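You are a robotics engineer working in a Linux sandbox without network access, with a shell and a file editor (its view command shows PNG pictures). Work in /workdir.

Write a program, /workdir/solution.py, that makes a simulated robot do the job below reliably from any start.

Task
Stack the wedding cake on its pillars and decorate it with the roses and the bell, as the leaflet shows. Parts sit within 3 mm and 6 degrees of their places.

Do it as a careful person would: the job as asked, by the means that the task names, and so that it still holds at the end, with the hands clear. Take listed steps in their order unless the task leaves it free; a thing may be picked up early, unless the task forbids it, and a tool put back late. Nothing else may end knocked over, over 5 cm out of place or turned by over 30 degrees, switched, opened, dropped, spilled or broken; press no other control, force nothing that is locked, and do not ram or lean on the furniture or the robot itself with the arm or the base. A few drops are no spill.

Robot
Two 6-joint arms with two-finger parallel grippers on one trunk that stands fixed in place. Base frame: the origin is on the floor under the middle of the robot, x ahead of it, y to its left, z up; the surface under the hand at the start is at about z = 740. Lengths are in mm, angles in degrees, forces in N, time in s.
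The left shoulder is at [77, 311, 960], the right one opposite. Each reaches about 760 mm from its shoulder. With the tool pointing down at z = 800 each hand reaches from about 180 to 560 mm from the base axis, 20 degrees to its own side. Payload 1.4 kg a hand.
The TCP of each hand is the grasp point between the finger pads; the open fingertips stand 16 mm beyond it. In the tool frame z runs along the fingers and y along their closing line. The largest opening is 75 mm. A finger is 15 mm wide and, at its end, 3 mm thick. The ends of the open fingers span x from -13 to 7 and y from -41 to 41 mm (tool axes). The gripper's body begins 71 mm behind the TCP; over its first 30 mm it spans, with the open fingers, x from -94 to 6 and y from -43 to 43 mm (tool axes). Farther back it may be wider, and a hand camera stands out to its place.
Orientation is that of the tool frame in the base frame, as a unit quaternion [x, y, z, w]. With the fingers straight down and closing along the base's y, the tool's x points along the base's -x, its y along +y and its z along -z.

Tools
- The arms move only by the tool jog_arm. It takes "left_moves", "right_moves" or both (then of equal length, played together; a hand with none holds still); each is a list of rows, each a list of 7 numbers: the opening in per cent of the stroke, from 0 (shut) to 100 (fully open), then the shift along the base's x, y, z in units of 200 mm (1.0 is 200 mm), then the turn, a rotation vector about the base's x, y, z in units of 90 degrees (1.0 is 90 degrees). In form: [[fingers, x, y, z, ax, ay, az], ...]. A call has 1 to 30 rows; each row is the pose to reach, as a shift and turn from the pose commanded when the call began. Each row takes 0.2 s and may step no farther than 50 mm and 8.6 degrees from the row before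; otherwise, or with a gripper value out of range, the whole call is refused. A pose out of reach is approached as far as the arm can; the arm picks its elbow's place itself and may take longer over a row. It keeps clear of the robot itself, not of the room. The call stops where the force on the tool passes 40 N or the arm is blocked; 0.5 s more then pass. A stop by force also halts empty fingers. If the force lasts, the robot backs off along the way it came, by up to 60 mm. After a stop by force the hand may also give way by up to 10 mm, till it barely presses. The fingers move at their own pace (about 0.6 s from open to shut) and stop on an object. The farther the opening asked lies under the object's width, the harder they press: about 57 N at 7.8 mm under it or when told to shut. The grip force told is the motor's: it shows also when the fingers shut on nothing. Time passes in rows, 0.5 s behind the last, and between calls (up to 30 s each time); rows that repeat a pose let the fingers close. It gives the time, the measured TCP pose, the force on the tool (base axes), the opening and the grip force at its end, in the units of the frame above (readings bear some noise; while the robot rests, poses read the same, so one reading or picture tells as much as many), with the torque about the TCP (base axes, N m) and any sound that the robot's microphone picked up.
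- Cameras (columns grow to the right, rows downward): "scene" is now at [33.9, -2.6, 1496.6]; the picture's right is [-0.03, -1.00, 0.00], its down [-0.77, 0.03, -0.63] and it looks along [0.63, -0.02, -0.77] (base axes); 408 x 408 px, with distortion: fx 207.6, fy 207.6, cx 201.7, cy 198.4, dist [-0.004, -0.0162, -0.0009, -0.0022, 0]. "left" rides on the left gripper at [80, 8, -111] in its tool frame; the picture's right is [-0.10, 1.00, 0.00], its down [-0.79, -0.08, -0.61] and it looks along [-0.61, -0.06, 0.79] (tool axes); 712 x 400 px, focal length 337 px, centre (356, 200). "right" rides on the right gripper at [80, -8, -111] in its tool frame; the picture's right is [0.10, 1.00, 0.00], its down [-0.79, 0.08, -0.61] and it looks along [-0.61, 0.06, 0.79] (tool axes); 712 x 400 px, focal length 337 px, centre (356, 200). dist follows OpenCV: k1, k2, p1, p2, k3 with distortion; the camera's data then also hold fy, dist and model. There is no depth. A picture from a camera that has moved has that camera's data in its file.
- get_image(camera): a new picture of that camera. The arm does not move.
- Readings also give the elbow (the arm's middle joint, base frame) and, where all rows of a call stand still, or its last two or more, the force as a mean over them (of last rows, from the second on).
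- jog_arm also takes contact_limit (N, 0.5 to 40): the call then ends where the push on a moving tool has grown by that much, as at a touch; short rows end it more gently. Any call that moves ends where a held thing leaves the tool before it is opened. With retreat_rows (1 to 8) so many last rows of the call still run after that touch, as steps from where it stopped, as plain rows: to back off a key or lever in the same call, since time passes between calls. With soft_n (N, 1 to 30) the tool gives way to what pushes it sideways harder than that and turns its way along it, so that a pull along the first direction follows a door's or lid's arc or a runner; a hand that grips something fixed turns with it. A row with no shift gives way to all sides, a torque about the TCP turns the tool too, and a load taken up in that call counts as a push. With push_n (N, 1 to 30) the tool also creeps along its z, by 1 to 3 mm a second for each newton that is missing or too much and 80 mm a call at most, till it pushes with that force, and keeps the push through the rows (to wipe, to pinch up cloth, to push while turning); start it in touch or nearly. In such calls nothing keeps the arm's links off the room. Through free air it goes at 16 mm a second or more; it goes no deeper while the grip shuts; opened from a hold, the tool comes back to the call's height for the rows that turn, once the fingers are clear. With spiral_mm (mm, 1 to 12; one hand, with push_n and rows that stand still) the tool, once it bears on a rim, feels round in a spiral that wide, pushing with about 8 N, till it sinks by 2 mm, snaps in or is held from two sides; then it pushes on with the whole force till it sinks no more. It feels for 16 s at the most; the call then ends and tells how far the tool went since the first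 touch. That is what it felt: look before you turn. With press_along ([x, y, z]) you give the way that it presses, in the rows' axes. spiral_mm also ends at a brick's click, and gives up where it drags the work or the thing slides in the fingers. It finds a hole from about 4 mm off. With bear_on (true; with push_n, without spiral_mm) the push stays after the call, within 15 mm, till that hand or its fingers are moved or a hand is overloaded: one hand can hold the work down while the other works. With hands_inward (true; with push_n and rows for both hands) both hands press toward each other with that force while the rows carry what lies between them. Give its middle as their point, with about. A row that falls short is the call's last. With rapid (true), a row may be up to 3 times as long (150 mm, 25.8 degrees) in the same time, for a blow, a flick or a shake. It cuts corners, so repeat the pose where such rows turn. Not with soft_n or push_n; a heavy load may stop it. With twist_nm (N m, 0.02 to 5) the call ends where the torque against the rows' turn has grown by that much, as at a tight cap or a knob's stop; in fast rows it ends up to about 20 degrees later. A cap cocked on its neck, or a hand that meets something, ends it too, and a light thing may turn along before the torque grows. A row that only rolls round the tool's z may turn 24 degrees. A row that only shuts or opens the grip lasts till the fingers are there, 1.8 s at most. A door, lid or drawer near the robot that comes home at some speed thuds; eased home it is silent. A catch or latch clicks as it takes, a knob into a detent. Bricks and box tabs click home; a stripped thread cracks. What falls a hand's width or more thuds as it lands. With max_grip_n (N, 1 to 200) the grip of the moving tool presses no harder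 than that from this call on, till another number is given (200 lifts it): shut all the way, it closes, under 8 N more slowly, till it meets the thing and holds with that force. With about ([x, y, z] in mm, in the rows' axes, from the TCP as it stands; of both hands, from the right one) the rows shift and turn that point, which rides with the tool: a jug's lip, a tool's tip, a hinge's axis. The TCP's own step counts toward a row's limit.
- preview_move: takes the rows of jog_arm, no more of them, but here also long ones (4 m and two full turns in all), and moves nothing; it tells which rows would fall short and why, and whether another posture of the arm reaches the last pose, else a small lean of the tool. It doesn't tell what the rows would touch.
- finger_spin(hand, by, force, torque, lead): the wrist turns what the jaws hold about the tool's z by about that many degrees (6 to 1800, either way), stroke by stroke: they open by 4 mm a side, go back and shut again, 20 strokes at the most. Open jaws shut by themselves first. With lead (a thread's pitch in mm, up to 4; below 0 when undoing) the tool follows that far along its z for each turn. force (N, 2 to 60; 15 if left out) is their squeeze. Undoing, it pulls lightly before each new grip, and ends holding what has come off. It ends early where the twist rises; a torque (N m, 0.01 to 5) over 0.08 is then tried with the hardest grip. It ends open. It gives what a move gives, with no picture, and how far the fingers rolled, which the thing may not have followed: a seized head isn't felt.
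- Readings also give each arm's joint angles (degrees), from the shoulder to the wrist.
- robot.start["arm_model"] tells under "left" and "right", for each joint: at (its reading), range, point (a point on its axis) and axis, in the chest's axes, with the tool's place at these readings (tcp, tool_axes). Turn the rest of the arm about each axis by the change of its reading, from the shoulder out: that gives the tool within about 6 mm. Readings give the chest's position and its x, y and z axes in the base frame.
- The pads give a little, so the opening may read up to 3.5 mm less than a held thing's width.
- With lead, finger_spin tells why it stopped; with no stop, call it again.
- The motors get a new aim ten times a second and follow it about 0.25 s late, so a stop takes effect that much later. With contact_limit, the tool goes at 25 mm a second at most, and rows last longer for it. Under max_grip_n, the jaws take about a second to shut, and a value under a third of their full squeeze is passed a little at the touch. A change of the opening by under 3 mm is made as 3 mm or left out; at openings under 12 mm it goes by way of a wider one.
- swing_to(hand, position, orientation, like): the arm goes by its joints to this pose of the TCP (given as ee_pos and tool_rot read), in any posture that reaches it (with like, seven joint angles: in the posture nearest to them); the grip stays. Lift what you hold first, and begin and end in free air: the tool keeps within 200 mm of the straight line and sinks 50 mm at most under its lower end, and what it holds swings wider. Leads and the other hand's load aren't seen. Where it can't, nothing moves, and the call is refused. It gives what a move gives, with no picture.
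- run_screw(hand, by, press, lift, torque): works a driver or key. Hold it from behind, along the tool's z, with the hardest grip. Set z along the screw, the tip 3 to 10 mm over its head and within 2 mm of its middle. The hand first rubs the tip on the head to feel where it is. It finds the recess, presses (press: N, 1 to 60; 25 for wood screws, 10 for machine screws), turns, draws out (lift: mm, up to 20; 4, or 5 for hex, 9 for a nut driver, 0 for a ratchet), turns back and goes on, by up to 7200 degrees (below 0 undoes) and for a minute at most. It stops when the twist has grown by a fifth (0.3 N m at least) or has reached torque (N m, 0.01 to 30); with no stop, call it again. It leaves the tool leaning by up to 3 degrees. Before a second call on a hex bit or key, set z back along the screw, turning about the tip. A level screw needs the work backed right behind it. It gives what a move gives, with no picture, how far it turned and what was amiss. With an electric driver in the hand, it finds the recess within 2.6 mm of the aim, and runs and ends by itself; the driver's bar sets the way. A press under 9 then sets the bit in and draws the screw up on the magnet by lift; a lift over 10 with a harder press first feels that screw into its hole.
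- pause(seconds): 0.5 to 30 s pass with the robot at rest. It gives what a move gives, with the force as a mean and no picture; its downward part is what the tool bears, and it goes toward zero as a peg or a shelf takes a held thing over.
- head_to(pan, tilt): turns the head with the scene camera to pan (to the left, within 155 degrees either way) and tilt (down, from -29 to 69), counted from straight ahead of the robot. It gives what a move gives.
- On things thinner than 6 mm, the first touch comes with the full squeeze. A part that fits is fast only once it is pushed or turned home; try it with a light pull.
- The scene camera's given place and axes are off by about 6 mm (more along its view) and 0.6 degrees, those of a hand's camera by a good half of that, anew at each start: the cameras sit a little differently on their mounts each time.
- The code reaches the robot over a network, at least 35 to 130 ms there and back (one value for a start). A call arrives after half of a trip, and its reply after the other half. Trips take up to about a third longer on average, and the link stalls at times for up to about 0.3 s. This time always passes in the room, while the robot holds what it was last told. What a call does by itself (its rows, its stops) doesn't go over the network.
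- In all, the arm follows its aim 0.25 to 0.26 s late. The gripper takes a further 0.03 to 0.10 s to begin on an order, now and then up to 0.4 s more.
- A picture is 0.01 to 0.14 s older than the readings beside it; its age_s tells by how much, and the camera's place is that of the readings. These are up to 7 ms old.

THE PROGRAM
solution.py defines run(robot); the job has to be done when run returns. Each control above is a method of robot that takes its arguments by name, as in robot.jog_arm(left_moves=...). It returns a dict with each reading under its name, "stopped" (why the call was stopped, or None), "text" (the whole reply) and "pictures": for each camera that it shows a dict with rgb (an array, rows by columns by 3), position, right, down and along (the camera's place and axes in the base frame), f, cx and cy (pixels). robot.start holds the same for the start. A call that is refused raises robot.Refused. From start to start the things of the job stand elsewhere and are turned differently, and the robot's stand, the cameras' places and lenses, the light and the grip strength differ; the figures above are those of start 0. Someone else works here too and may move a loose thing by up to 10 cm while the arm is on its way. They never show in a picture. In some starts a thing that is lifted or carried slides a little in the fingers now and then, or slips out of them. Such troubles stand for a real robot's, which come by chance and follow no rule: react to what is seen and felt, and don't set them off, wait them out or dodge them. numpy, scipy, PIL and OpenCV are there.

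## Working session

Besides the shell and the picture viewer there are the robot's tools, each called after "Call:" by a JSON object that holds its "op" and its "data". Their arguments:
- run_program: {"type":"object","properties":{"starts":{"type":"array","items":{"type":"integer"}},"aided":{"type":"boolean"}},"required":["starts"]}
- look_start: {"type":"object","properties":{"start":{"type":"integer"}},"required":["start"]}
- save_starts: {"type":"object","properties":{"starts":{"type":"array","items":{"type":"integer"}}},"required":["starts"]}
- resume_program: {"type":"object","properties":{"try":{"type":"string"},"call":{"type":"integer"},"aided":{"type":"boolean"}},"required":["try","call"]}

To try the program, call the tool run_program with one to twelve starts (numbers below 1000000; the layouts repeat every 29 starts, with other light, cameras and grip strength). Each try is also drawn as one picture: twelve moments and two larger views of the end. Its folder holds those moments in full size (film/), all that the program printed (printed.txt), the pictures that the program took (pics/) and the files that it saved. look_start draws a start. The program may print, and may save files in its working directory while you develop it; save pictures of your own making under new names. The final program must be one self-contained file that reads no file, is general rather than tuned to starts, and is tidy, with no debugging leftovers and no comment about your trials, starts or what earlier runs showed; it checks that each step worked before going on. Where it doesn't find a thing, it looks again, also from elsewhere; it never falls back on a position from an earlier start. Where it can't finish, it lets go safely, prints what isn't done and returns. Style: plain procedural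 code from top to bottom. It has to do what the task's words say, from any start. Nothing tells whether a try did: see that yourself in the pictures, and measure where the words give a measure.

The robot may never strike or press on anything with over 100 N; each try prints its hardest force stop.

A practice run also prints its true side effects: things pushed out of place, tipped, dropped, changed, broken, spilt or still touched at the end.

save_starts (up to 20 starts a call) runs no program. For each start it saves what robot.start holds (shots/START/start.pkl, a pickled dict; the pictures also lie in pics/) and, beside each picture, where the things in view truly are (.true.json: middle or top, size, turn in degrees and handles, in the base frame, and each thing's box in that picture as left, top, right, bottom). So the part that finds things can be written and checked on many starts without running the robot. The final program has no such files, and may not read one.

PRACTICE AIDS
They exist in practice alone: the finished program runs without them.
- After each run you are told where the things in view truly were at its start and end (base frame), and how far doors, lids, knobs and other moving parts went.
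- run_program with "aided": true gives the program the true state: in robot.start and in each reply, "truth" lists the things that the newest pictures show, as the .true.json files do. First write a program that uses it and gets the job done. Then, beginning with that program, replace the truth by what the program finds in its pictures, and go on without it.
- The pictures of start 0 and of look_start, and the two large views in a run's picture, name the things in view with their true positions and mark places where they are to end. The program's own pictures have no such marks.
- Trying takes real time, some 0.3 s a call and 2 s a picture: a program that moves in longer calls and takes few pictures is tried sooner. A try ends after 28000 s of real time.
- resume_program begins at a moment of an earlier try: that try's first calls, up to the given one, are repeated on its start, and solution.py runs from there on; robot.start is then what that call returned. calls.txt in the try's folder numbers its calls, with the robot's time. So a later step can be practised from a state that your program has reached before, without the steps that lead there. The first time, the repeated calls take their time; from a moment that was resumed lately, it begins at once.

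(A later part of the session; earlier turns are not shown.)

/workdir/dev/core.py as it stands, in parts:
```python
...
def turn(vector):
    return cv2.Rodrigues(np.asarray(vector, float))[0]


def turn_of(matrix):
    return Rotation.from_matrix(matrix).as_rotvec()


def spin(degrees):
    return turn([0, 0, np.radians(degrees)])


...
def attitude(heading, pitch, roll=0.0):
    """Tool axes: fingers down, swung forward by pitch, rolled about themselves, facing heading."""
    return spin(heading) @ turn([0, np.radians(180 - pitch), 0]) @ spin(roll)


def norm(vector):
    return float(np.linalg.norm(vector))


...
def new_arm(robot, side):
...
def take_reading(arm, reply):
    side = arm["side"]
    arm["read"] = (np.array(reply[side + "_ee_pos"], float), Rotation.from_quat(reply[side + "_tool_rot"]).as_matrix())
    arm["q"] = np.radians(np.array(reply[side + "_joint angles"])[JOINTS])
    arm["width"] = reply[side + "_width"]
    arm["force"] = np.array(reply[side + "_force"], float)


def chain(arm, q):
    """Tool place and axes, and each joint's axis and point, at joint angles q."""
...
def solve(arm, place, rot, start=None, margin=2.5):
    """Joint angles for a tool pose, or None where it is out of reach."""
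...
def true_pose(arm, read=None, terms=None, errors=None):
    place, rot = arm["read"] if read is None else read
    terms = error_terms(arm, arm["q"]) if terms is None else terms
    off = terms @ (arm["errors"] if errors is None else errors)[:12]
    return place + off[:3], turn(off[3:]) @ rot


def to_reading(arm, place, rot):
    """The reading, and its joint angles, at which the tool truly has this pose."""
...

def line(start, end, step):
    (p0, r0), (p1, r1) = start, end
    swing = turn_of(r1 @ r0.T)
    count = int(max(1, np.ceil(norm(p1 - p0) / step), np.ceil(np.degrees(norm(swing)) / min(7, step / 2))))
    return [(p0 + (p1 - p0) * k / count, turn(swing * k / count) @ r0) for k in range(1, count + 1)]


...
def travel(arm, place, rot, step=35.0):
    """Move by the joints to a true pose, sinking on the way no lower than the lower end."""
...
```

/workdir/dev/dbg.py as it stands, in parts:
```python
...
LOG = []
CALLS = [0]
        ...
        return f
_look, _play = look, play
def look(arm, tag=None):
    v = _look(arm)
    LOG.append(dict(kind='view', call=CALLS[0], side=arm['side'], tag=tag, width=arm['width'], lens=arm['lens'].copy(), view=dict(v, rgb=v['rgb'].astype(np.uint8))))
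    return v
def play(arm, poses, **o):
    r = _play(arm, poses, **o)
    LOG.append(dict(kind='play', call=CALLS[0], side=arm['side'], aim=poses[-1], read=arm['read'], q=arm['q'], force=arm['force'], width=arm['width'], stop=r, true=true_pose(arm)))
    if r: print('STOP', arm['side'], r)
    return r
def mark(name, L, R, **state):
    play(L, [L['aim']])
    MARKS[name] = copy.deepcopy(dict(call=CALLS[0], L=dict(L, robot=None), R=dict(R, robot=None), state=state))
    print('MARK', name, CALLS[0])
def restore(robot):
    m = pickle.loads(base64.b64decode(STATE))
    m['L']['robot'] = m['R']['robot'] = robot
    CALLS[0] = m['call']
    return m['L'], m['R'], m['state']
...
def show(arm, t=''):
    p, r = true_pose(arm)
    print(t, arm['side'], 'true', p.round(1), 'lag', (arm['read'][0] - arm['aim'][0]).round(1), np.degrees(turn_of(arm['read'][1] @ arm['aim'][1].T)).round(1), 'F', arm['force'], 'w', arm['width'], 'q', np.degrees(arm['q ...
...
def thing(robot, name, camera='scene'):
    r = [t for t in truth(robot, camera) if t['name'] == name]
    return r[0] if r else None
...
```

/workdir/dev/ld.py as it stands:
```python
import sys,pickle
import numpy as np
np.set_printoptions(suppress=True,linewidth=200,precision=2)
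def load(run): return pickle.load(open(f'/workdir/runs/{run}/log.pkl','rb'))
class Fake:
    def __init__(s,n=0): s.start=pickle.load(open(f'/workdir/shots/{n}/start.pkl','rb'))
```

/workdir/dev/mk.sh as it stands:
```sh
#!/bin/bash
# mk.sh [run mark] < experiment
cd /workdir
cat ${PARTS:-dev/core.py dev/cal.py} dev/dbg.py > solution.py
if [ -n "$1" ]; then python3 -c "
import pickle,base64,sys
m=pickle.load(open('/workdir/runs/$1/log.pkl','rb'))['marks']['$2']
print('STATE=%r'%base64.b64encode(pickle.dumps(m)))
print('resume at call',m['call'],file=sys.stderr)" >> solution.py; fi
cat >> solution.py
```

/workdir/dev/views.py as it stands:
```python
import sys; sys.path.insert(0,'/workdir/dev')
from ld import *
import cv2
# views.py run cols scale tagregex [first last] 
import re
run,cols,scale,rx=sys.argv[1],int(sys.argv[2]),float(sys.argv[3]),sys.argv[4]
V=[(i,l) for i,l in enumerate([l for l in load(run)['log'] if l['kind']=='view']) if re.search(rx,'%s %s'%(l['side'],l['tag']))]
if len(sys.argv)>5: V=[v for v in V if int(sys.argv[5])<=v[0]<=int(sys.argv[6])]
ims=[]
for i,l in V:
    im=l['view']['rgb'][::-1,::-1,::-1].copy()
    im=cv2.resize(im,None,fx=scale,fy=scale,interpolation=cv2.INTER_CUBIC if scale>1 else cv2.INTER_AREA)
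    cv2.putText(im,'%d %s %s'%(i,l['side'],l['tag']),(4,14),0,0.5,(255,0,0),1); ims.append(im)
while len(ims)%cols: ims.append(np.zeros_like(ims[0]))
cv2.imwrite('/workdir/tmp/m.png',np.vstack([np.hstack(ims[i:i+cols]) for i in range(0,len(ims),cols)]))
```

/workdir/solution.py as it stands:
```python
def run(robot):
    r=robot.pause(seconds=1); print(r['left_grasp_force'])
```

Call:
{"op": "resume_program", "data": {"try": "011_start0", "call": 47}}

```text
start 0: the program ran to its end; ended at 62 s after 1 calls; force stops 0; side effects: wc middle is still touched; picture: runs/014_start0/film.png
truly, at the start (base frame, mm): bottom tier middle [407.0, -27.0, 778.0], turned -91.0 degrees; middle tier middle [357.0, 212.0, 773.0], turned -93.0 degrees; top tier middle [365.0, -219.0, 768.0], turned -110.0 degrees; bell topper middle [486.0, -406.0, 778.0], turned -105.0 degrees; tall pillar middle [593.0, 307.0, 793.0], turned -83.0 degrees; short pillar middle [539.0, 300.0, 788.0], turned -83.0 degrees; tall pillar middle [599.0, 255.0, 793.0], turned -83.0 degrees; short pillar middle [546.0, 248.0, 788.0], turned -83.0 degrees; tall pillar middle [606.0, 204.0, 793.0], turned -83.0 degrees; short pillar middle [552.0, 197.0, 788.0], turned -83.0 degrees; tall pillar middle [612.0, 152.0, 793.0], turned -83.0 degrees; short pillar middle [559.0, 145.0, 788.0], turned -83.0 degrees; rose pick middle [575.0, -306.0, 770.0], turned -105.0 degrees; rose pick middle [502.0, -348.0, 770.0], turned -105.0 degrees; rose pick middle [533.0, -232.0, 770.0], turned -105.0 degrees; rose pick middle [560.0, -364.0, 770.0], turned -105.0 degrees
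truly, at the end (base frame, mm): bottom tier middle [407.0, -27.0, 778.0], turned -91.0 degrees; middle tier middle [360.0, 195.0, 780.0], turned -96.0 degrees; top tier middle [365.0, -219.0, 768.0], turned -110.0 degrees; bell topper middle [486.0, -406.0, 778.0], turned -105.0 degrees; tall pillar middle [593.0, 307.0, 793.0], turned -83.0 degrees; short pillar middle [539.0, 300.0, 788.0], turned -83.0 degrees; tall pillar middle [599.0, 255.0, 793.0], turned -83.0 degrees; short pillar middle [546.0, 248.0, 788.0], turned -83.0 degrees; tall pillar middle [606.0, 204.0, 793.0], turned -83.0 degrees; short pillar middle [552.0, 197.0, 788.0], turned -83.0 degrees; tall pillar middle [612.0, 152.0, 793.0], turned -83.0 degrees; short pillar middle [559.0, 145.0, 788.0], turned -83.0 degrees; rose pick middle [575.0, -306.0, 770.0], turned -105.0 degrees; rose pick middle [502.0, -348.0, 770.0], turned -105.0 degrees; rose pick middle [533.0, -232.0, 770.0], turned -105.0 degrees; rose pick middle [560.0, -364.0, 770.0], turned -105.0 degrees
0.0
```

```bash
cd /workdir; cat > dev/geo.py <<'E'
import sys,json; sys.path.insert(0,'/workdir/dev')
from ld import *
exec(open('/workdir/dev/core.py').read())
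def things(n):
    T=json.load(open(f'/workdir/shots/{n}/pics/000_scene.true.json'))
    return T if isinstance(T,list) else T.get('things',T)
def named(n): return {t['name']:t for t in things(n)}
def body_pts(s):
    P=[(x,y,z,0) for x in (-94,-70,-44,-20,6) for y in (-43,-20,0,20,43) for z in (-71,-101)]
    P+=[(x,y,z,0) for x in (-55,-25,6) for y in (-63,63) for z in (-53,-72)]
    P+=[(-44,0,z,35) for z in (-110,-140,-170)]+[(88,8*s,-120,27),(45,0,-130,10)]
    return np.array(P,float)
def arm_pts(arm,q):
    p,r,ax,pts=chain(arm,q); B=body_pts(arm['sign'])
    P=[np.c_[p+B[:,:3]@r.T,B[:,3]]]
    P.append([np.r_[pts[4]+15*ax[4],42]]+[np.r_[pts[3]+(pts[2]-pts[3])*t,40] for t in np.linspace(0,1,6)])
    return np.vstack(P)
def cyl(P,c,r,top): return np.hypot(np.maximum(np.hypot(P[:,0]-c[0],P[:,1]-c[1])-r,0),np.maximum(P[:,2]-top,0))-P[:,3]
def box(P,c,yaw,hx,hy,lo,top):
    l=(P[:,:3]-[c[0],c[1],0])@spin(yaw)
    return np.linalg.norm(np.c_[np.maximum(abs(l[:,0])-hx,0),np.maximum(abs(l[:,1])-hy,0),np.maximum(np.maximum(l[:,2]-top,lo-l[:,2]),0)],axis=1)-P[:,3]
def clear(P,T):
    b=T['bottom tier']['centre']; k=T['pillar rack']
    d={'t':(P[:,2]-P[:,3]-740).min(),'b':min(cyl(P,b,100,817).min(),cyl(P,b,95,840).min(),cyl(P,b,56,866).min(),cyl(P,b,118,747).min()),
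       'r':min(box(P,k['centre'],k['yaw']+90,50,105,700,790).min(),box(P,k['centre'],k['yaw']+90,37,90,700,820).min()),'s':box(P,[0,0],0,165,430,798,856).min()}
    return d
def reach(arm,p,r):
    s=arm['sign']
    for q in ([-30*s,45,120,20,60,0],[20*s,50,90,30,90,90],[20*s,50,90,30,90,-90]):
        arm['q']=np.radians(q); g=to_reading(arm,p,r)
        if g: return g
E
cat > tmp/b.py <<'E'
exec(open('/workdir/dev/geo.py').read())
L,R=new_arm(Fake(0),'left'),new_arm(Fake(0),'right')
def cradle(c,z,h,cfg,p):
    r=attitude(h,p,0 if cfg==1 else 180)
    pt=np.array([-5,0,15.]) if cfg==1 else np.array([5.6,0,10.])
    return np.r_[c[:2],z]-61.5*spin(h)[:,0]-r@pt,r
def ok(arm,p,r,T):
    g=reach(arm,p,r)
    if not g: return '.'
    d=clear(arm_pts(arm,g[2]),T); k=min(d,key=d.get)
    return k if d[k]<5 else '#'
HL=range(-170,-9,10); HR=range(10,171,10)
print('L -170..-10 | R 10..170')
for cfg,p in ((1,42),(2,30)):
  print(cfg,p)
  for n in (0,1,2,5,6,8,11,13,15,16,17,19):
    T=named(n)
    if 'pillar rack' not in T:
        ps=[t for t in things(n) if 'pillar' in t['name']]; T['pillar rack']=dict(centre=np.mean([t['centre'] for t in ps],0),yaw=ps[0]['yaw'])
    m=T['middle tier']; b=T['bottom tier']
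    o=[''.join(ok(a,*cradle(c,z,h,cfg,p),T) for h in H) for c,z in ((m['centre'],752),(b['centre'],890)) for a,H in ((L,HL),(R,HR))]
    print('%2d'%n,m['centre'][:2],'%4d'%(m['yaw']-b['yaw']),o[0],o[1],' -> ',o[2],o[3])
E
python3 tmp/b.py
```

```text
L -170..-10 | R 10..170
1 42
 0 [357.0, 212.0]   -2 ........#####ss.. ssss##bbbbbb.....  ->  .....############ ############.....
 1 [351.0, 221.0]  -22 ........#####s... ssss###bbbbb.....  ->  ......########### ###########......
 2 [417.0, 221.0]   30 ........######### #####bbbbb#......  ->  .....############ ############.....
 5 [430.0, 194.0]   -2 .......########## ####bbbbbb#......  ->  .....############ ############.....
 6 [428.0, 225.0]   33 ........######### #####bbbbb.......  ->  .....############ ############.....
 8 [344.0, 213.0]  -27 ........#####s... ssss###bbbbb.....  ->  ......########### ###########......
11 [308.0, 188.0]  -11 .......#####..... sssss####bbbb....  ->  ......########### ###########......
13 [331.0, 224.0]   -1 ........#####s... sssss####bbb.....  ->  ......########### ###########......
15 [402.0, 202.0]    1 .......#########s s#####bbbbb......  ->  ......########### ###########......
16 [320.0, 223.0]   -8 ........####s.... sssss####bbbb....  ->  ......########### ###########......
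17 [398.0, 191.0]   12 .......########ss ss#####bbbbb.....  ->  ......########### ###########......
19 [392.0, 200.0]    0 .......########ss ss###bbbbbb......  ->  .....############ ############.....
2 30
 0 [357.0, 212.0]   -2 .rrrr########.... ..........bb.....  ->  .....####........ ........####.....
 1 [351.0, 221.0]  -22 .rr##########.... s..........b.....  ->  .....####........ ........####.....
 2 [417.0, 221.0]   30 ....r#######..... ..........b......  ->  .....###......... .......######....
 5 [430.0, 194.0]   -2 ....r#######..... ..........b......  ->  .....###......... .......######....
 6 [428.0, 225.0]   33 .....#######..... .................  ->  .....###......... ........#####....
 8 [344.0, 213.0]  -27 .rrrrr#######.... s..........b.....  ->  ......##......... .......#####.....
11 [308.0, 188.0]  -11 rrrrr#######..... s..........bb....  ->  ......###........ .......####......
13 [331.0, 224.0]   -1 rrrrr#######s.... s..........b.....  ->  ......###........ .......####......
15 [402.0, 202.0]    1 ....rr######..... ..........b......  ->  ......##......... .......#####.....
16 [320.0, 223.0]   -8 rr##########s.... s..........##....  ->  ......##......... .......####......
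17 [398.0, 191.0]   12 ...r########..... ..........b......  ->  ......###........ .......####......
19 [392.0, 200.0]    0 ...rrrr#####..... ..........b......  ->  .....###......... .......######....
```

```bash
cd /workdir; python3 - <<'E'
s=open('dev/core.py').read()
old=s[s.index('def play(arm, poses'):s.index('def line(start')]
new='''def play_together(arms, paths, **options):
    """Send each tool through its poses, one a row. Returns why they stopped, or None."""
    for first in range(0, len(paths[0]), 30):
        parts = [path[first:first + 30] for path in paths]
        moves = {}
        for arm, part in zip(arms, parts):
            place, rot = arm["aim"]
            rows = [[arm["opening"] / 0.75, *((p - place) / 200), *(turn_of(r @ rot.T) / (np.pi / 2))] for p, r in part]
            moves[arm["side"] + "_moves"] = np.array(rows).tolist()
        reply = arms[0]["robot"].jog_arm(**moves, **options)
        for arm, part in zip(arms, parts):
            take_reading(arm, reply)
            arm["aim"] = part[-1]
        if reply["stopped"] or any(norm(arm["aim"][0] - arm["read"][0]) > 40 for arm in arms):
            for arm in arms:
                arm["aim"] = arm["read"]
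            return reply["stopped"] or "fell short"
    return None


def play(arm, poses, **options):
    return play_together([arm], [poses], **options)


'''
s=s.replace(old,new)
open('dev/core.py','w').write(s)
s=open('dev/dbg.py').read()
old=s[s.index('def play(arm, poses'):s.index('def mark(')]
new='''def play_together(arms, paths, **o):
    r = _play(arms, paths, **o)
    for arm, poses in zip(arms, paths):
        LOG.append(dict(kind='play', call=CALLS[0], side=arm['side'], aim=poses[-1], read=arm['read'], q=arm['q'], force=arm['force'], width=arm['width'], stop=r, true=true_pose(arm)))
    if r: print('STOP', r)
    return r
'''
s=s.replace(old,new).replace('_look, _play = look, play','_look, _play = look, play_together')
open('dev/dbg.py','w').write(s)
E
dev/mk.sh 010_start0 ready <<'E'
def cradle(c,z,h,p,inward=np.zeros(3)):
    r=attitude(h,p)
    return np.r_[c[:2],z]-61.5*spin(h)[:,0]-r@[-7,0,11.]+inward,r
def both(arms,goals,step):
    paths=[]
    G=[to_reading(a,*g)[:2] for a,g in zip(arms,goals)]
    n=max(len(line(a['aim'],g,step)) for a,g in zip(arms,G))
    for a,(p1,r1) in zip(arms,G):
        p0,r0=a['aim']; sw=turn_of(r1@r0.T)
        paths.append([(p0+(p1-p0)*min(k,n)/n,turn(sw*min(k,n)/n)@r0) for k in range(1,n+2)])
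    play_together(arms,paths)
    for a in arms: show(a)
def experiment(robot):
    L,R,S=restore(robot); c=np.array([357,213.,0])
    def T(): 
        t=thing(robot,'middle tier'); print('   tier',t and (t['centre'],t['yaw'],t['tilt']))
    hl,hr,p=-90,58,42
    u=spin((hl+180+hr)/2)[:,0]
    def G(c,z,k,d=0): return [cradle(c,z,hl+d,p,-k*spin(d)@u),cradle(c,z,hr+d,p,k*spin(d)@u)]
    for a,g in zip((L,R),G(c,880,-20)): travel(a,*g)
    both([L,R],G(c,775,-18),15)
    both([L,R],G(c,752,-15),5); look(L,'down'); look(R,'down')
    mark('down',L,R,**S)
    both([L,R],G(c,752,0),3); T()
    both([L,R],G(c,752,8),3); T(); look(L,'in'); look(R,'in')
    both([L,R],G(c,790,8),5); T(); look(L,'up'); look(R,'up')
    robot.pause(seconds=20); T(); look(L,'wait'); look(R,'wait')
    both([L,R],G(c,890,8),8); T()
    for k in range(1,5): both([L,R],G(c+(S['cake']*[1,1,0]-c)*k/4,890,8,5*k),10); T()
    look(L,'end'); look(R,'end')
E
```

```text
resume at call 32
```

Call:
{"op": "resume_program", "data": {"try": "010_start0", "call": 32, "aided": true}}

```text
start 0: the program ran to its end; ended at 96 s after 33 calls; force stops 0; side effects: none; picture: runs/015_start0/film.png
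truly, at the start (base frame, mm): bottom tier middle [407.0, -27.0, 778.0], turned -91.0 degrees; middle tier middle [357.0, 212.0, 773.0], turned -93.0 degrees; top tier middle [365.0, -219.0, 768.0], turned -110.0 degrees; bell topper middle [486.0, -406.0, 778.0], turned -105.0 degrees; tall pillar middle [593.0, 307.0, 793.0], turned -83.0 degrees; short pillar middle [539.0, 300.0, 788.0], turned -83.0 degrees; tall pillar middle [599.0, 255.0, 793.0], turned -83.0 degrees; short pillar middle [546.0, 248.0, 788.0], turned -83.0 degrees; tall pillar middle [606.0, 204.0, 793.0], turned -83.0 degrees; short pillar middle [552.0, 197.0, 788.0], turned -83.0 degrees; tall pillar middle [612.0, 152.0, 793.0], turned -83.0 degrees; short pillar middle [559.0, 145.0, 788.0], turned -83.0 degrees; rose pick middle [575.0, -306.0, 770.0], turned -105.0 degrees; rose pick middle [502.0, -348.0, 770.0], turned -105.0 degrees; rose pick middle [533.0, -232.0, 770.0], turned -105.0 degrees; rose pick middle [560.0, -364.0, 770.0], turned -105.0 degrees
truly, at the end (base frame, mm): bottom tier middle [407.0, -27.0, 778.0], turned -91.0 degrees; middle tier middle [357.0, 208.0, 773.0], turned -92.0 degrees; top tier middle [365.0, -219.0, 768.0], turned -110.0 degrees; bell topper middle [486.0, -406.0, 778.0], turned -105.0 degrees; tall pillar middle [593.0, 307.0, 793.0], turned -83.0 degrees; short pillar middle [539.0, 300.0, 788.0], turned -83.0 degrees; short pillar middle [546.0, 248.0, 788.0], turned -83.0 degrees; tall pillar middle [606.0, 204.0, 793.0], turned -83.0 degrees; short pillar middle [552.0, 197.0, 788.0], turned -83.0 degrees; tall pillar middle [612.0, 152.0, 793.0], turned -83.0 degrees; short pillar middle [559.0, 145.0, 788.0], turned -83.0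 degrees; rose pick middle [575.0, -306.0, 770.0], turned -105.0 degrees; rose pick middle [502.0, -348.0, 770.0], turned -105.0 degrees; rose pick middle [533.0, -232.0, 770.0], turned -105.0 degrees; rose pick middle [560.0, -364.0, 770.0], turned -105.0 degrees; rose pick middle [591.0, -248.0, 770.0], turned -105.0 degrees
 60.  44. 107. -12.  90.  -0.]
MARK down 39
 left true [356.2 289.5 753.8] lag [-0.8  2.4 -1.6] [ 0.4  0.4 -0.1] F [ 1.3  1.6 -1.2] w 75.0 q [ -12.   33.  123.   35.   50. -108.]
 right true [317.9 148.8 756.5] lag [ 0.1 -1.3  1. ] [0.  0.3 0.1] F [-1.7 -4.7  1.4] w 75.0 q [ 60.  46. 102. -10.  91.   0.]
   tier ([358.0, 211.0, 773.0], -93.0, 0)
 left true [355.2 286.4 753.7] lag [ 0.5  7.  -1.7] [1.1 0.3 0.1] F [ 2.   1.9 -0.1] w 75.0 q [ -11.   32.  124.   33.   50. -106.]
 right true [318.9 149.6 755.9] lag [-1.1 -8.4  0.3] [-1.5  0.9 -0.2] F [ -5.8 -10.2   4.1] w 75.0 q [ 60.  47. 100.  -7.  91.   0.]
   tier ([359.0, 211.0, 773.0], -93.0, 0)
 left true [353.5 282.5 789.7] lag [-1.2  3.1 -3.7] [ 0.9  0.4 -0.1] F [-0.4 -0.8 -1.2] w 75.0 q [ -10.   26.  123.   40.   50. -106.]
 right true [321.2 154.4 789.3] lag [ 1.2 -3.4 -4.2] [-0.9  0.4 -0.3] F [ 4.5  6.4 -4.4] w 75.0 q [60. 43. 98. -2. 91.  0.]
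   tier ([357.0, 208.0, 773.0], -92.0, 0)
   tier ([357.0, 208.0, 773.0], -92.0, 0)
 left true [353.7 281.2 890.4] lag [-1.   1.8 -3.1] [ 0.6  0.5 -0.1] F [-1.2 -0.5 -0.9] w 75.0 q [ -10.   13.  114.   63.   50. -106.]
 right true [320.8 156.7 887.9] lag [ 0.9 -1.1 -5.5] [-0.6  0.2 -0.1] F [ 0.3  0.6 -1.3] w 75.0 q [61. 32. 91. 15. 91.  0.]
   tier ([357.0, 208.0, 773.0], -92.0, 0)
 left true [362.4 219.8 892.5] lag [ 0.4  0.8 -0.9] [-0.2  0.   0.1] F [-2.1  0.1 -1. ] w 75.0 q [  1.   8. 120.  47.  48. -84.]
 right true [336.2  95.2 890.5] lag [-1.6  0.3 -3. ] [-0.4  0.2 -0.1] F [-1.1 -0.7 -3.1] w 75.0 q [ 54.  24. 104.  11.  83.  -9.]
   tier ([357.0, 208.0, 773.0], -92.0, 0)
 left true [369.1 158.7 893.5] lag [-0.1  0.6  0.1] [ 0.   0.2 -0.1] F [ 2.7  0.1 -0.1] w 75.0 q [ 13.   6. 122.  32.  52. -63.]
 right true [355.5  32.5 891.5] lag [-0.4  0.1 -2. ] [-0.2  0.1  0.1] F [-1.2  1.4 -1.5] w 75.0 q [ 44.  17. 112.  11.  74. -20.]
   tier ([357.0, 208.0, 773.0], -92.0, 0)
 left true [374.8  98.3 892.8] lag [-1.7  1.6 -0.6] [-0.3  0.1 -0.3] F [-2.8  2.  -0.3] w 75.0 q [ 24.   8. 122.  20.  58. -45.]
 right true [374.3 -29.  892.4] lag [ 0.   0.7 -1.1] [ 0.   0.  -0.3] F [1.4 1.8 0. ] w 75.0 q [ 34.  14. 116.  15.  64. -32.]
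   tier ([357.0, 208.0, 773.0], -92.0, 0)
 left true [382.1  37.3 892.7] lag [-2.   2.6 -0.8] [-0.   0.3 -0.1] F [-1.7  1.9 -0.6] w 75.0 q [ 33.  13. 116.  14.  66. -31.]
 right true [391.8 -91.1 892.4] lag [-1.   0.3 -1.1] [-0.2  0.1 -0.4] F [-2.2 -0.1 -0.5] w 75.0 q [ 23.  13. 115.  25.  56. -48.]
   tier ([357.0, 208.0, 773.0], -92.0, 0)
```

```bash
cd /workdir; head -12 runs/015_start0/printed.txt; python3 dev/views.py 015_start0 2 1.0 'down|in|up'
```

```text
 left true [363.2 306.3 780.7] lag [1.3 1.8 2.3] [ 0.3 -0.3 -0.2] F [0.3 0.7 0.9] w 75.0 q [ -15.   30.  119.   43.   50. -112.]
 right true [312.9 133.6 781.1] lag [0.1 0.8 2.7] [0.1 0.1 0.1] F [-0.2  0.5  0.1] w 75.0 q [ 60.  40. 107.  -9.  90.  -0.]
 left true [362.7 304.1 756.8] lag [1.6 2.6 1.4] [ 0.3 -0.2 -0.2] F [0.3 0.9 1.2] w 75.0 q [ -14.   34.  120.   38.   50. -111.]
 right true [312.8 134.6 756.5] lag [-0.8 -1.2  1. ] [-0.1  0.3  0.2] F [-1.3 -2.2  1.8] w 75.0 q [ 60.  44. 107. -12.  90.  -0.]
MARK down 39
 left true [356.2 289.5 753.8] lag [-0.8  2.4 -1.6] [ 0.4  0.4 -0.1] F [ 1.3  1.6 -1.2] w 75.0 q [ -12.   33.  123.   35.   50. -108.]
 right true [317.9 148.8 756.5] lag [ 0.1 -1.3  1. ] [0.  0.3 0.1] F [-1.7 -4.7  1.4] w 75.0 q [ 60.  46. 102. -10.  91.   0.]
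   tier ([358.0, 211.0, 773.0], -93.0, 0)
 left true [355.2 286.4 753.7] lag [ 0.5  7.  -1.7] [1.1 0.3 0.1] F [ 2.   1.9 -0.1] w 75.0 q [ -11.   32.  124.   33.   50. -106.]
 right true [318.9 149.6 755.9] lag [-1.1 -8.4  0.3] [-1.5  0.9 -0.2] F [ -5.8 -10.2   4.1] w 75.0 q [ 60.  47. 100.  -7.  91.   0.]
   tier ([359.0, 211.0, 773.0], -93.0, 0)
 left true [353.5 282.5 789.7] lag [-1.2  3.1 -3.7] [ 0.9  0.4 -0.1] F [-0.4 -0.8 -1.2] w 75.0 q [ -10.   26.  123.   40.   50. -106.]
```

View /workdir/tmp/m.png

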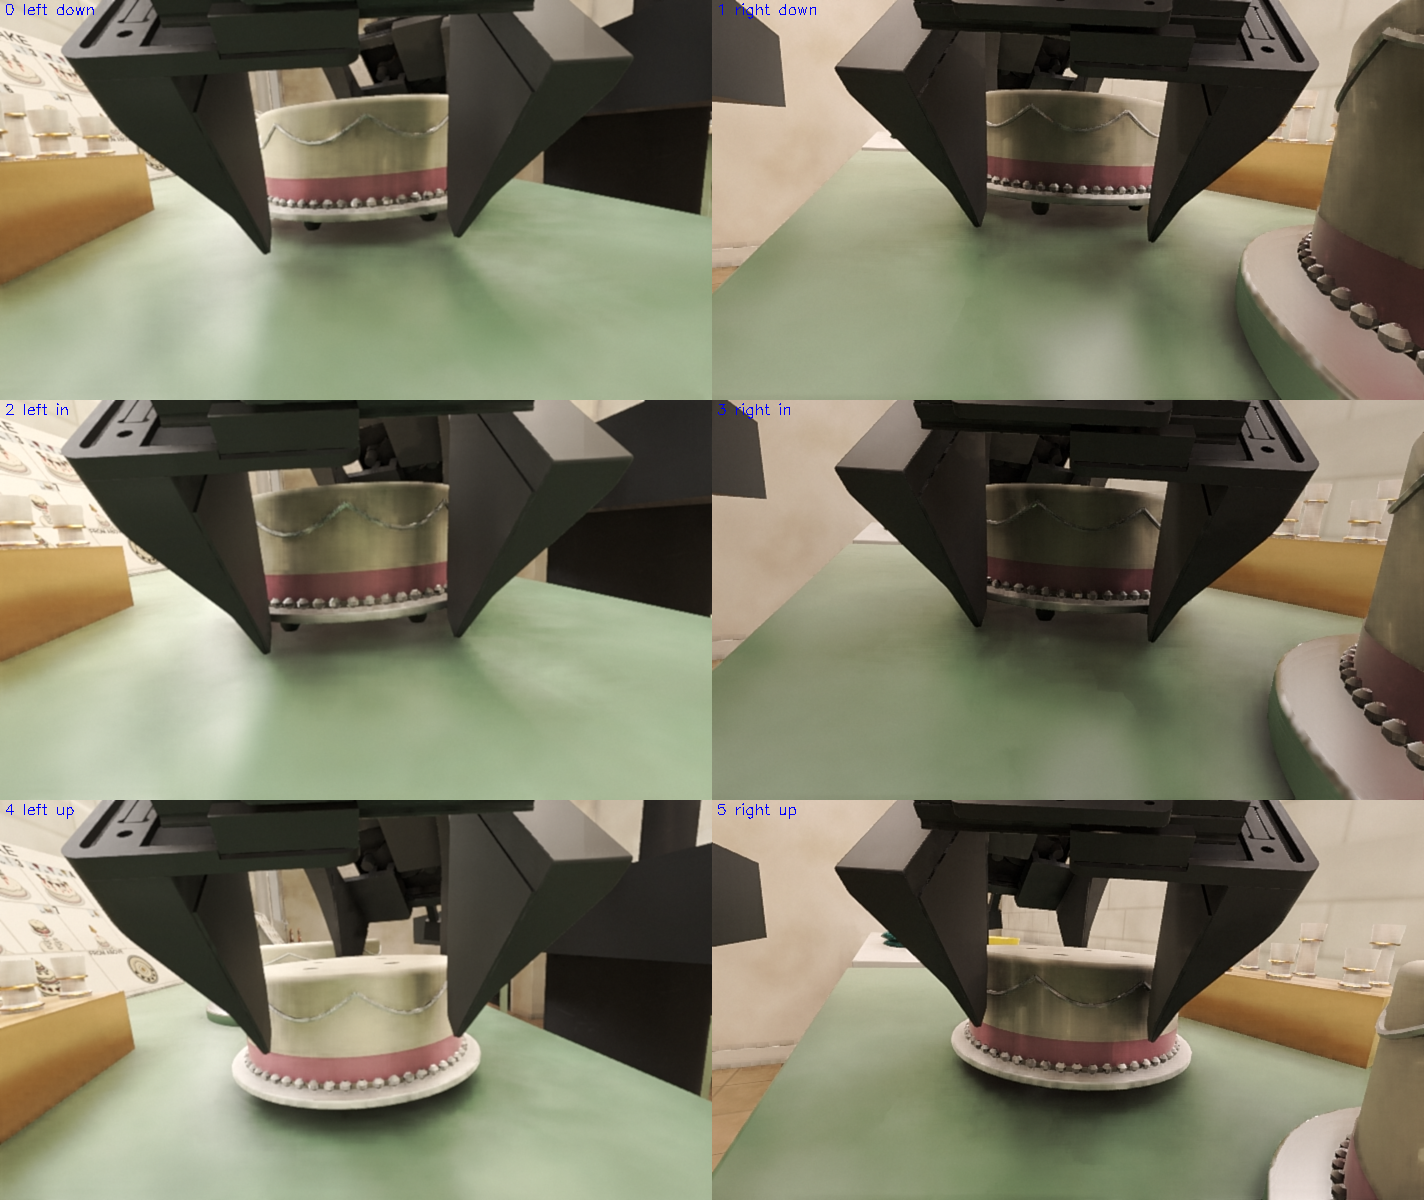

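```bash
cd /workdir; cat >> dev/geo.py <<'E'
def scene(n):
    T=named(n)
    if 'pillar rack' not in T:
        ps=[t for t in things(n) if 'pillar' in t['name']]; T['pillar rack']=dict(centre=np.mean([t['centre'] for t in ps],0),yaw=ps[0]['yaw'])
    return T
def ok(arm,p,r,T,m=3):
    g=reach(arm,p,r)
    if not g: return '.'
    d=clear(arm_pts(arm,g[2]),T); d['t']+=4; k=min(d,key=d.get)
    return k if d[k]<m else '#'
L,R=new_arm(Fake(0),'left'),new_arm(Fake(0),'right')
E
cat > tmp/b.py <<'E'
exec(open('/workdir/dev/geo.py').read())
def spat(c,z,h,roll,pitch=24):
    r=attitude(h,90-pitch,roll); s=-np.sign(r[2,1])
    return np.r_[c[:2],z]-55*spin(h)[:,0]-r@[-3,s*37.5,15.6],r
HL=range(-140,-9,10); HR=range(10,141,10)
print('L -140..-10 | R 10..140')
for roll in (-90,90):
  print(roll)
  for n in (0,1,2,5,6,8,11,13,15,16,17,19):
    T=scene(n); m=T['middle tier']; b=T['bottom tier']
    o=[''.join(ok(a,*spat(c,z,h,roll),T) for h in H) for c,z in ((m['centre'],743),(b['centre'],880)) for a,H in ((L,HL),(R,HR))]
    print('%2d'%n,m['centre'][:2],'%4d'%(m['yaw']-b['yaw']),o[0],o[1],' -> ',o[2],o[3])
E
python3 tmp/b.py
```

```text
L -140..-10 | R 10..140
-90
 0 [357.0, 212.0]   -2 ....#####ss... ssssbbbbb.....  ->  ...########### #######.......
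 1 [351.0, 221.0]  -22 ....####sss... sssssbbbb.....  ->  ...########### ######........
 2 [417.0, 221.0]   30 .....######... ###bbbbbb.....  ->  ...##########. ######........
 5 [430.0, 194.0]   -2 .....######... ##bbbbbbb.....  ->  ...##########. ######........
 6 [428.0, 225.0]   33 .....#######.. ##bbbbbbb.....  ->  ...##########. ######........
 8 [344.0, 213.0]  -27 ....####sss... ssssssbbb.....  ->  ...########### ######........
11 [308.0, 188.0]  -11 ...###ssss.... sssssssbb.....  ->  ....########## ######........
13 [331.0, 224.0]   -1 ....###ssss... sssssssbb.....  ->  ....########## ######........
15 [402.0, 202.0]    1 ....#######... sss#bbbbb.....  ->  ...########### ######........
16 [320.0, 223.0]   -8 ....###ssss... sssssss###....  ->  ....########## ######........
17 [398.0, 191.0]   12 ....#######... ssssbbbbb.....  ->  ....########## ######........
19 [392.0, 200.0]    0 ....r######... sssbbbbbb.....  ->  ...##########. ######........
90
 0 [357.0, 212.0]   -2 .............. ..sssbbbbbb...  ->  .......####### ###########...
 1 [351.0, 221.0]  -22 ...#.......... ..ssssbbbbb...  ->  .......####### ##########....
 2 [417.0, 221.0]   30 .............. .###bbbbbb....  ->  ......######## ###########...
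 5 [430.0, 194.0]   -2 .............. .#bbbbbbbb....  ->  ......######## ###########...
 6 [428.0, 225.0]   33 .............. .##bbbbbbb....  ->  ......######## ###########...
 8 [344.0, 213.0]  -27 ...#.......... ..ssss#bbbbb..  ->  .......####### ##########....
11 [308.0, 188.0]  -11 ..r........... ..ssssssbbbb..  ->  .......####### ##########....
13 [331.0, 224.0]   -1 ...r.......... ..sssss#bbbb..  ->  .......####### ##########....
15 [402.0, 202.0]    1 .............. .####bbbbbb...  ->  .......####### ##########....
16 [320.0, 223.0]   -8 ...#.......... ..sssss#bbb#..  ->  .......####### ##########....
17 [398.0, 191.0]   12 .............. .####bbbbbb...  ->  .......####### ##########....
19 [392.0, 200.0]    0 .............. .###bbbbbbb...  ->  ......######## ##########....
```

```bash
cd /workdir; cat > tmp/b.py <<'E'
exec(open('/workdir/dev/geo.py').read())
A=[];B=[];Q=[]
for run in ('009_start0','010_start0','011_start0','015_start0'):
    for l in load(run)['log']:
        if l['kind']!='play' or l['stop']: continue
        arm=L if l['side']=='left' else R
        p,r,ax,pts=chain(arm,l['q'])
        J=np.vstack([np.cross(ax,p-pts).T/1000,ax.T])
        e=np.r_[(l['aim'][0]-l['read'][0])/1000,turn_of(l['aim'][1]@l['read'][1].T)]
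        if np.linalg.cond(J)>60: continue
        dq=np.linalg.solve(J,e)
        A.append(-np.linalg.inv(J.T)[:3]*dq); B.append(l['force']); Q.append(np.degrees(dq))
A=np.vstack(A);B=np.concatenate(B)
k=np.linalg.lstsq(A,B,rcond=None)[0]; print(k,len(B),np.std(B),np.std(A@k-B))
Q=np.array(Q); print(np.percentile(abs(Q),[50,80,95],axis=0))
E
python3 tmp/b.py
```

```text
[35.81 60.   22.35  7.65 18.31  1.04] 435 2.2089522274574716 1.5660425132160574
[[0.11 0.33 0.17 0.26 0.29 0.23]
 [0.23 0.51 0.32 0.58 0.43 0.48]
 [0.34 1.18 0.49 1.53 0.68 0.64]]
```

```bash
cd /workdir; sed -n '/^def cradle/,/^def experiment/p' solution.py | head -n -1 > tmp/cr.py; (cat tmp/cr.py; cat <<'E'
def experiment(robot):
    L,R,S=restore(robot); c=np.array([357,213.,0])
    def T(): 
        t=thing(robot,'middle tier'); print('   tier',t and (t['centre'],t['yaw'],t['tilt']))
    hl,hr,p=-90,58,42
    u=spin((hl+180+hr)/2)[:,0]
    def G(c,z,k,d=0): return [cradle(c,z,hl+d,p,-k*spin(d)@u),cradle(c,z,hr+d,p,k*spin(d)@u)]
    both([L,R],G(c,752,0),3); T()
    def go(rows,**k):
        r=robot.jog_arm(left_moves=rows,right_moves=rows,**k); take_reading(L,r); take_reading(R,r)
        print(r['text'].split('time_s')[0], r['stopped'],'t',r['time_s'],true_pose(L)[0],L['force'],true_pose(R)[0],R['force'],np.degrees(turn_of(L['read'][1]@L['aim'][1].T)),np.degrees(turn_of(R['read'][1]@R['aim'][1].T))); T()
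    go([[100,0,0,0,0,0,0]]*8,hands_inward=True,push_n=10); look(L,'in'); look(R,'in')
    go([[100,0,0,k*4/200,0,0,0] for k in range(1,11)],hands_inward=True,push_n=10); look(L,'up'); look(R,'up')
    robot.pause(seconds=20); T(); look(L,'wait'); look(R,'wait')
    go([[100,0,0,k*8/200,0,0,0] for k in range(1,11)],hands_inward=True,push_n=10)
E
) | dev/mk.sh 015_start0 down
```

```text
resume at call 39
```

Call:
{"op": "resume_program", "data": {"try": "015_start0", "call": 39, "aided": true}}

```text
start 0: the program ran to its end; ended at 86 s after 16 calls; force stops 0; side effects: wc middle is still touched; picture: runs/016_start0/film.png
truly, at the start (base frame, mm): bottom tier middle [407.0, -27.0, 778.0], turned -91.0 degrees; middle tier middle [357.0, 212.0, 773.0], turned -93.0 degrees; top tier middle [365.0, -219.0, 768.0], turned -110.0 degrees; bell topper middle [486.0, -406.0, 778.0], turned -105.0 degrees; tall pillar middle [593.0, 307.0, 793.0], turned -83.0 degrees; short pillar middle [539.0, 300.0, 788.0], turned -83.0 degrees; tall pillar middle [599.0, 255.0, 793.0], turned -83.0 degrees; short pillar middle [546.0, 248.0, 788.0], turned -83.0 degrees; tall pillar middle [606.0, 204.0, 793.0], turned -83.0 degrees; short pillar middle [552.0, 197.0, 788.0], turned -83.0 degrees; tall pillar middle [612.0, 152.0, 793.0], turned -83.0 degrees; short pillar middle [559.0, 145.0, 788.0], turned -83.0 degrees; rose pick middle [575.0, -306.0, 770.0], turned -105.0 degrees; rose pick middle [502.0, -348.0, 770.0], turned -105.0 degrees; rose pick middle [533.0, -232.0, 770.0], turned -105.0 degrees; rose pick middle [560.0, -364.0, 770.0], turned -105.0 degrees
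truly, at the end (base frame, mm): bottom tier middle [407.0, -27.0, 778.0], turned -91.0 degrees; middle tier middle [372.0, 208.0, 859.0], turned -92.0 degrees; top tier middle [365.0, -219.0, 768.0], turned -110.0 degrees; bell topper middle [486.0, -406.0, 778.0], turned -105.0 degrees; tall pillar middle [593.0, 307.0, 793.0], turned -83.0 degrees; tall pillar middle [599.0, 255.0, 793.0], turned -83.0 degrees; short pillar middle [546.0, 248.0, 788.0], turned -83.0 degrees; tall pillar middle [606.0, 204.0, 793.0], turned -83.0 degrees; short pillar middle [552.0, 197.0, 788.0], turned -83.0 degrees; tall pillar middle [612.0, 152.0, 793.0], turned -83.0 degrees; short pillar middle [559.0, 145.0, 788.0], turned -83.0 degrees; rose pick middle [575.0, -306.0, 770.0], turned -105.0 degrees; rose pick middle [502.0, -348.0, 770.0], turned -105.0 degrees; rose pick middle [560.0, -364.0, 770.0], turned -105.0 degrees; rose pick middle [591.0, -248.0, 770.0], turned -105.0 degrees; rose pick middle [518.0, -290.0, 770.0], turned -105.0 degrees
 left true [356.3 289.4 753.6] lag [-0.7  2.3 -1.8] [ 0.4  0.4 -0.1] F [ 1.   2.6 -1.3] w 75.0 q [ -12.   33.  123.   35.   50. -108.]
 right true [317.8 148.6 756.4] lag [ 0.  -1.5  0.9] [0.  0.3 0.1] F [-2.3 -5.3  1.6] w 75.0 q [ 60.  46. 102. -10.  91.   0.]
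   tier ([358.0, 211.0, 773.0], -93.0, 0)
 None t 58.5 [356.12 284.64 753.91] [2.7 7.7 0.4] [320.1  151.42 756.  ] [ -7.4 -16.6   8.7] [ 2.79 -0.34  0.83] [-3.42  1.81 -0.58]
   tier ([361.0, 211.0, 773.0], -93.0, 0)
 None t 61.8 [361.56 277.78 784.52] [ 3.6 10.1 -4.2] [325.49 148.76 768.35] [ -3.6 -10.6   2. ] [ 7.48 -3.13  1.5 ] [-8.85  3.47 -3.08]
   tier ([367.0, 205.0, 791.0], -93.0, 9)
   tier ([367.0, 205.0, 791.0], -92.0, 9)
 None t 86.0 [366.67 278.47 858.99] [ 3.2 13.8 -8.5] [326.92 147.27 835.77] [ -4.5 -15.5   1.6] [13.1  -5.99  2.54] [-14.75   6.07  -3.11]
   tier ([372.0, 208.0, 859.0], -92.0, 13)
```

```bash
cd /workdir; python3 -c "
import sys; sys.path.insert(0,'/workdir/dev')
from ld import *
V=[l for l in load('008_start0')['log'] if l['kind']=='view']
print([(i,l['side'],l['tag']) for i,l in enumerate(V)])"; python3 dev/views.py 008_start0 3 0.8 '.' 10 30
```

```text
[(0, 'right', None), (1, 'right', None), (2, 'right', None), (3, 'right', None), (4, 'right', None), (5, 'left', None), (6, 'left', None), (7, 'left', None), (8, 'left', None), (9, 'left', None), (10, 'left', 'rack'), (11, 'left', 'rack'), (12, 'left', 'rack'), (13, 'left', 'grip'), (14, 'left', 'held'), (15, 'left', 'held'), (16, 'right', 'side'), (17, 'right', 'side'), (18, 'right', 'side'), (19, 'right', 'roses'), (20, 'right', 'roses'), (21, 'right', 'grip'), (22, 'right', 'held'), (23, 'right', 'held'), (24, 'left', 'side'), (25, 'left', 'side')]
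```

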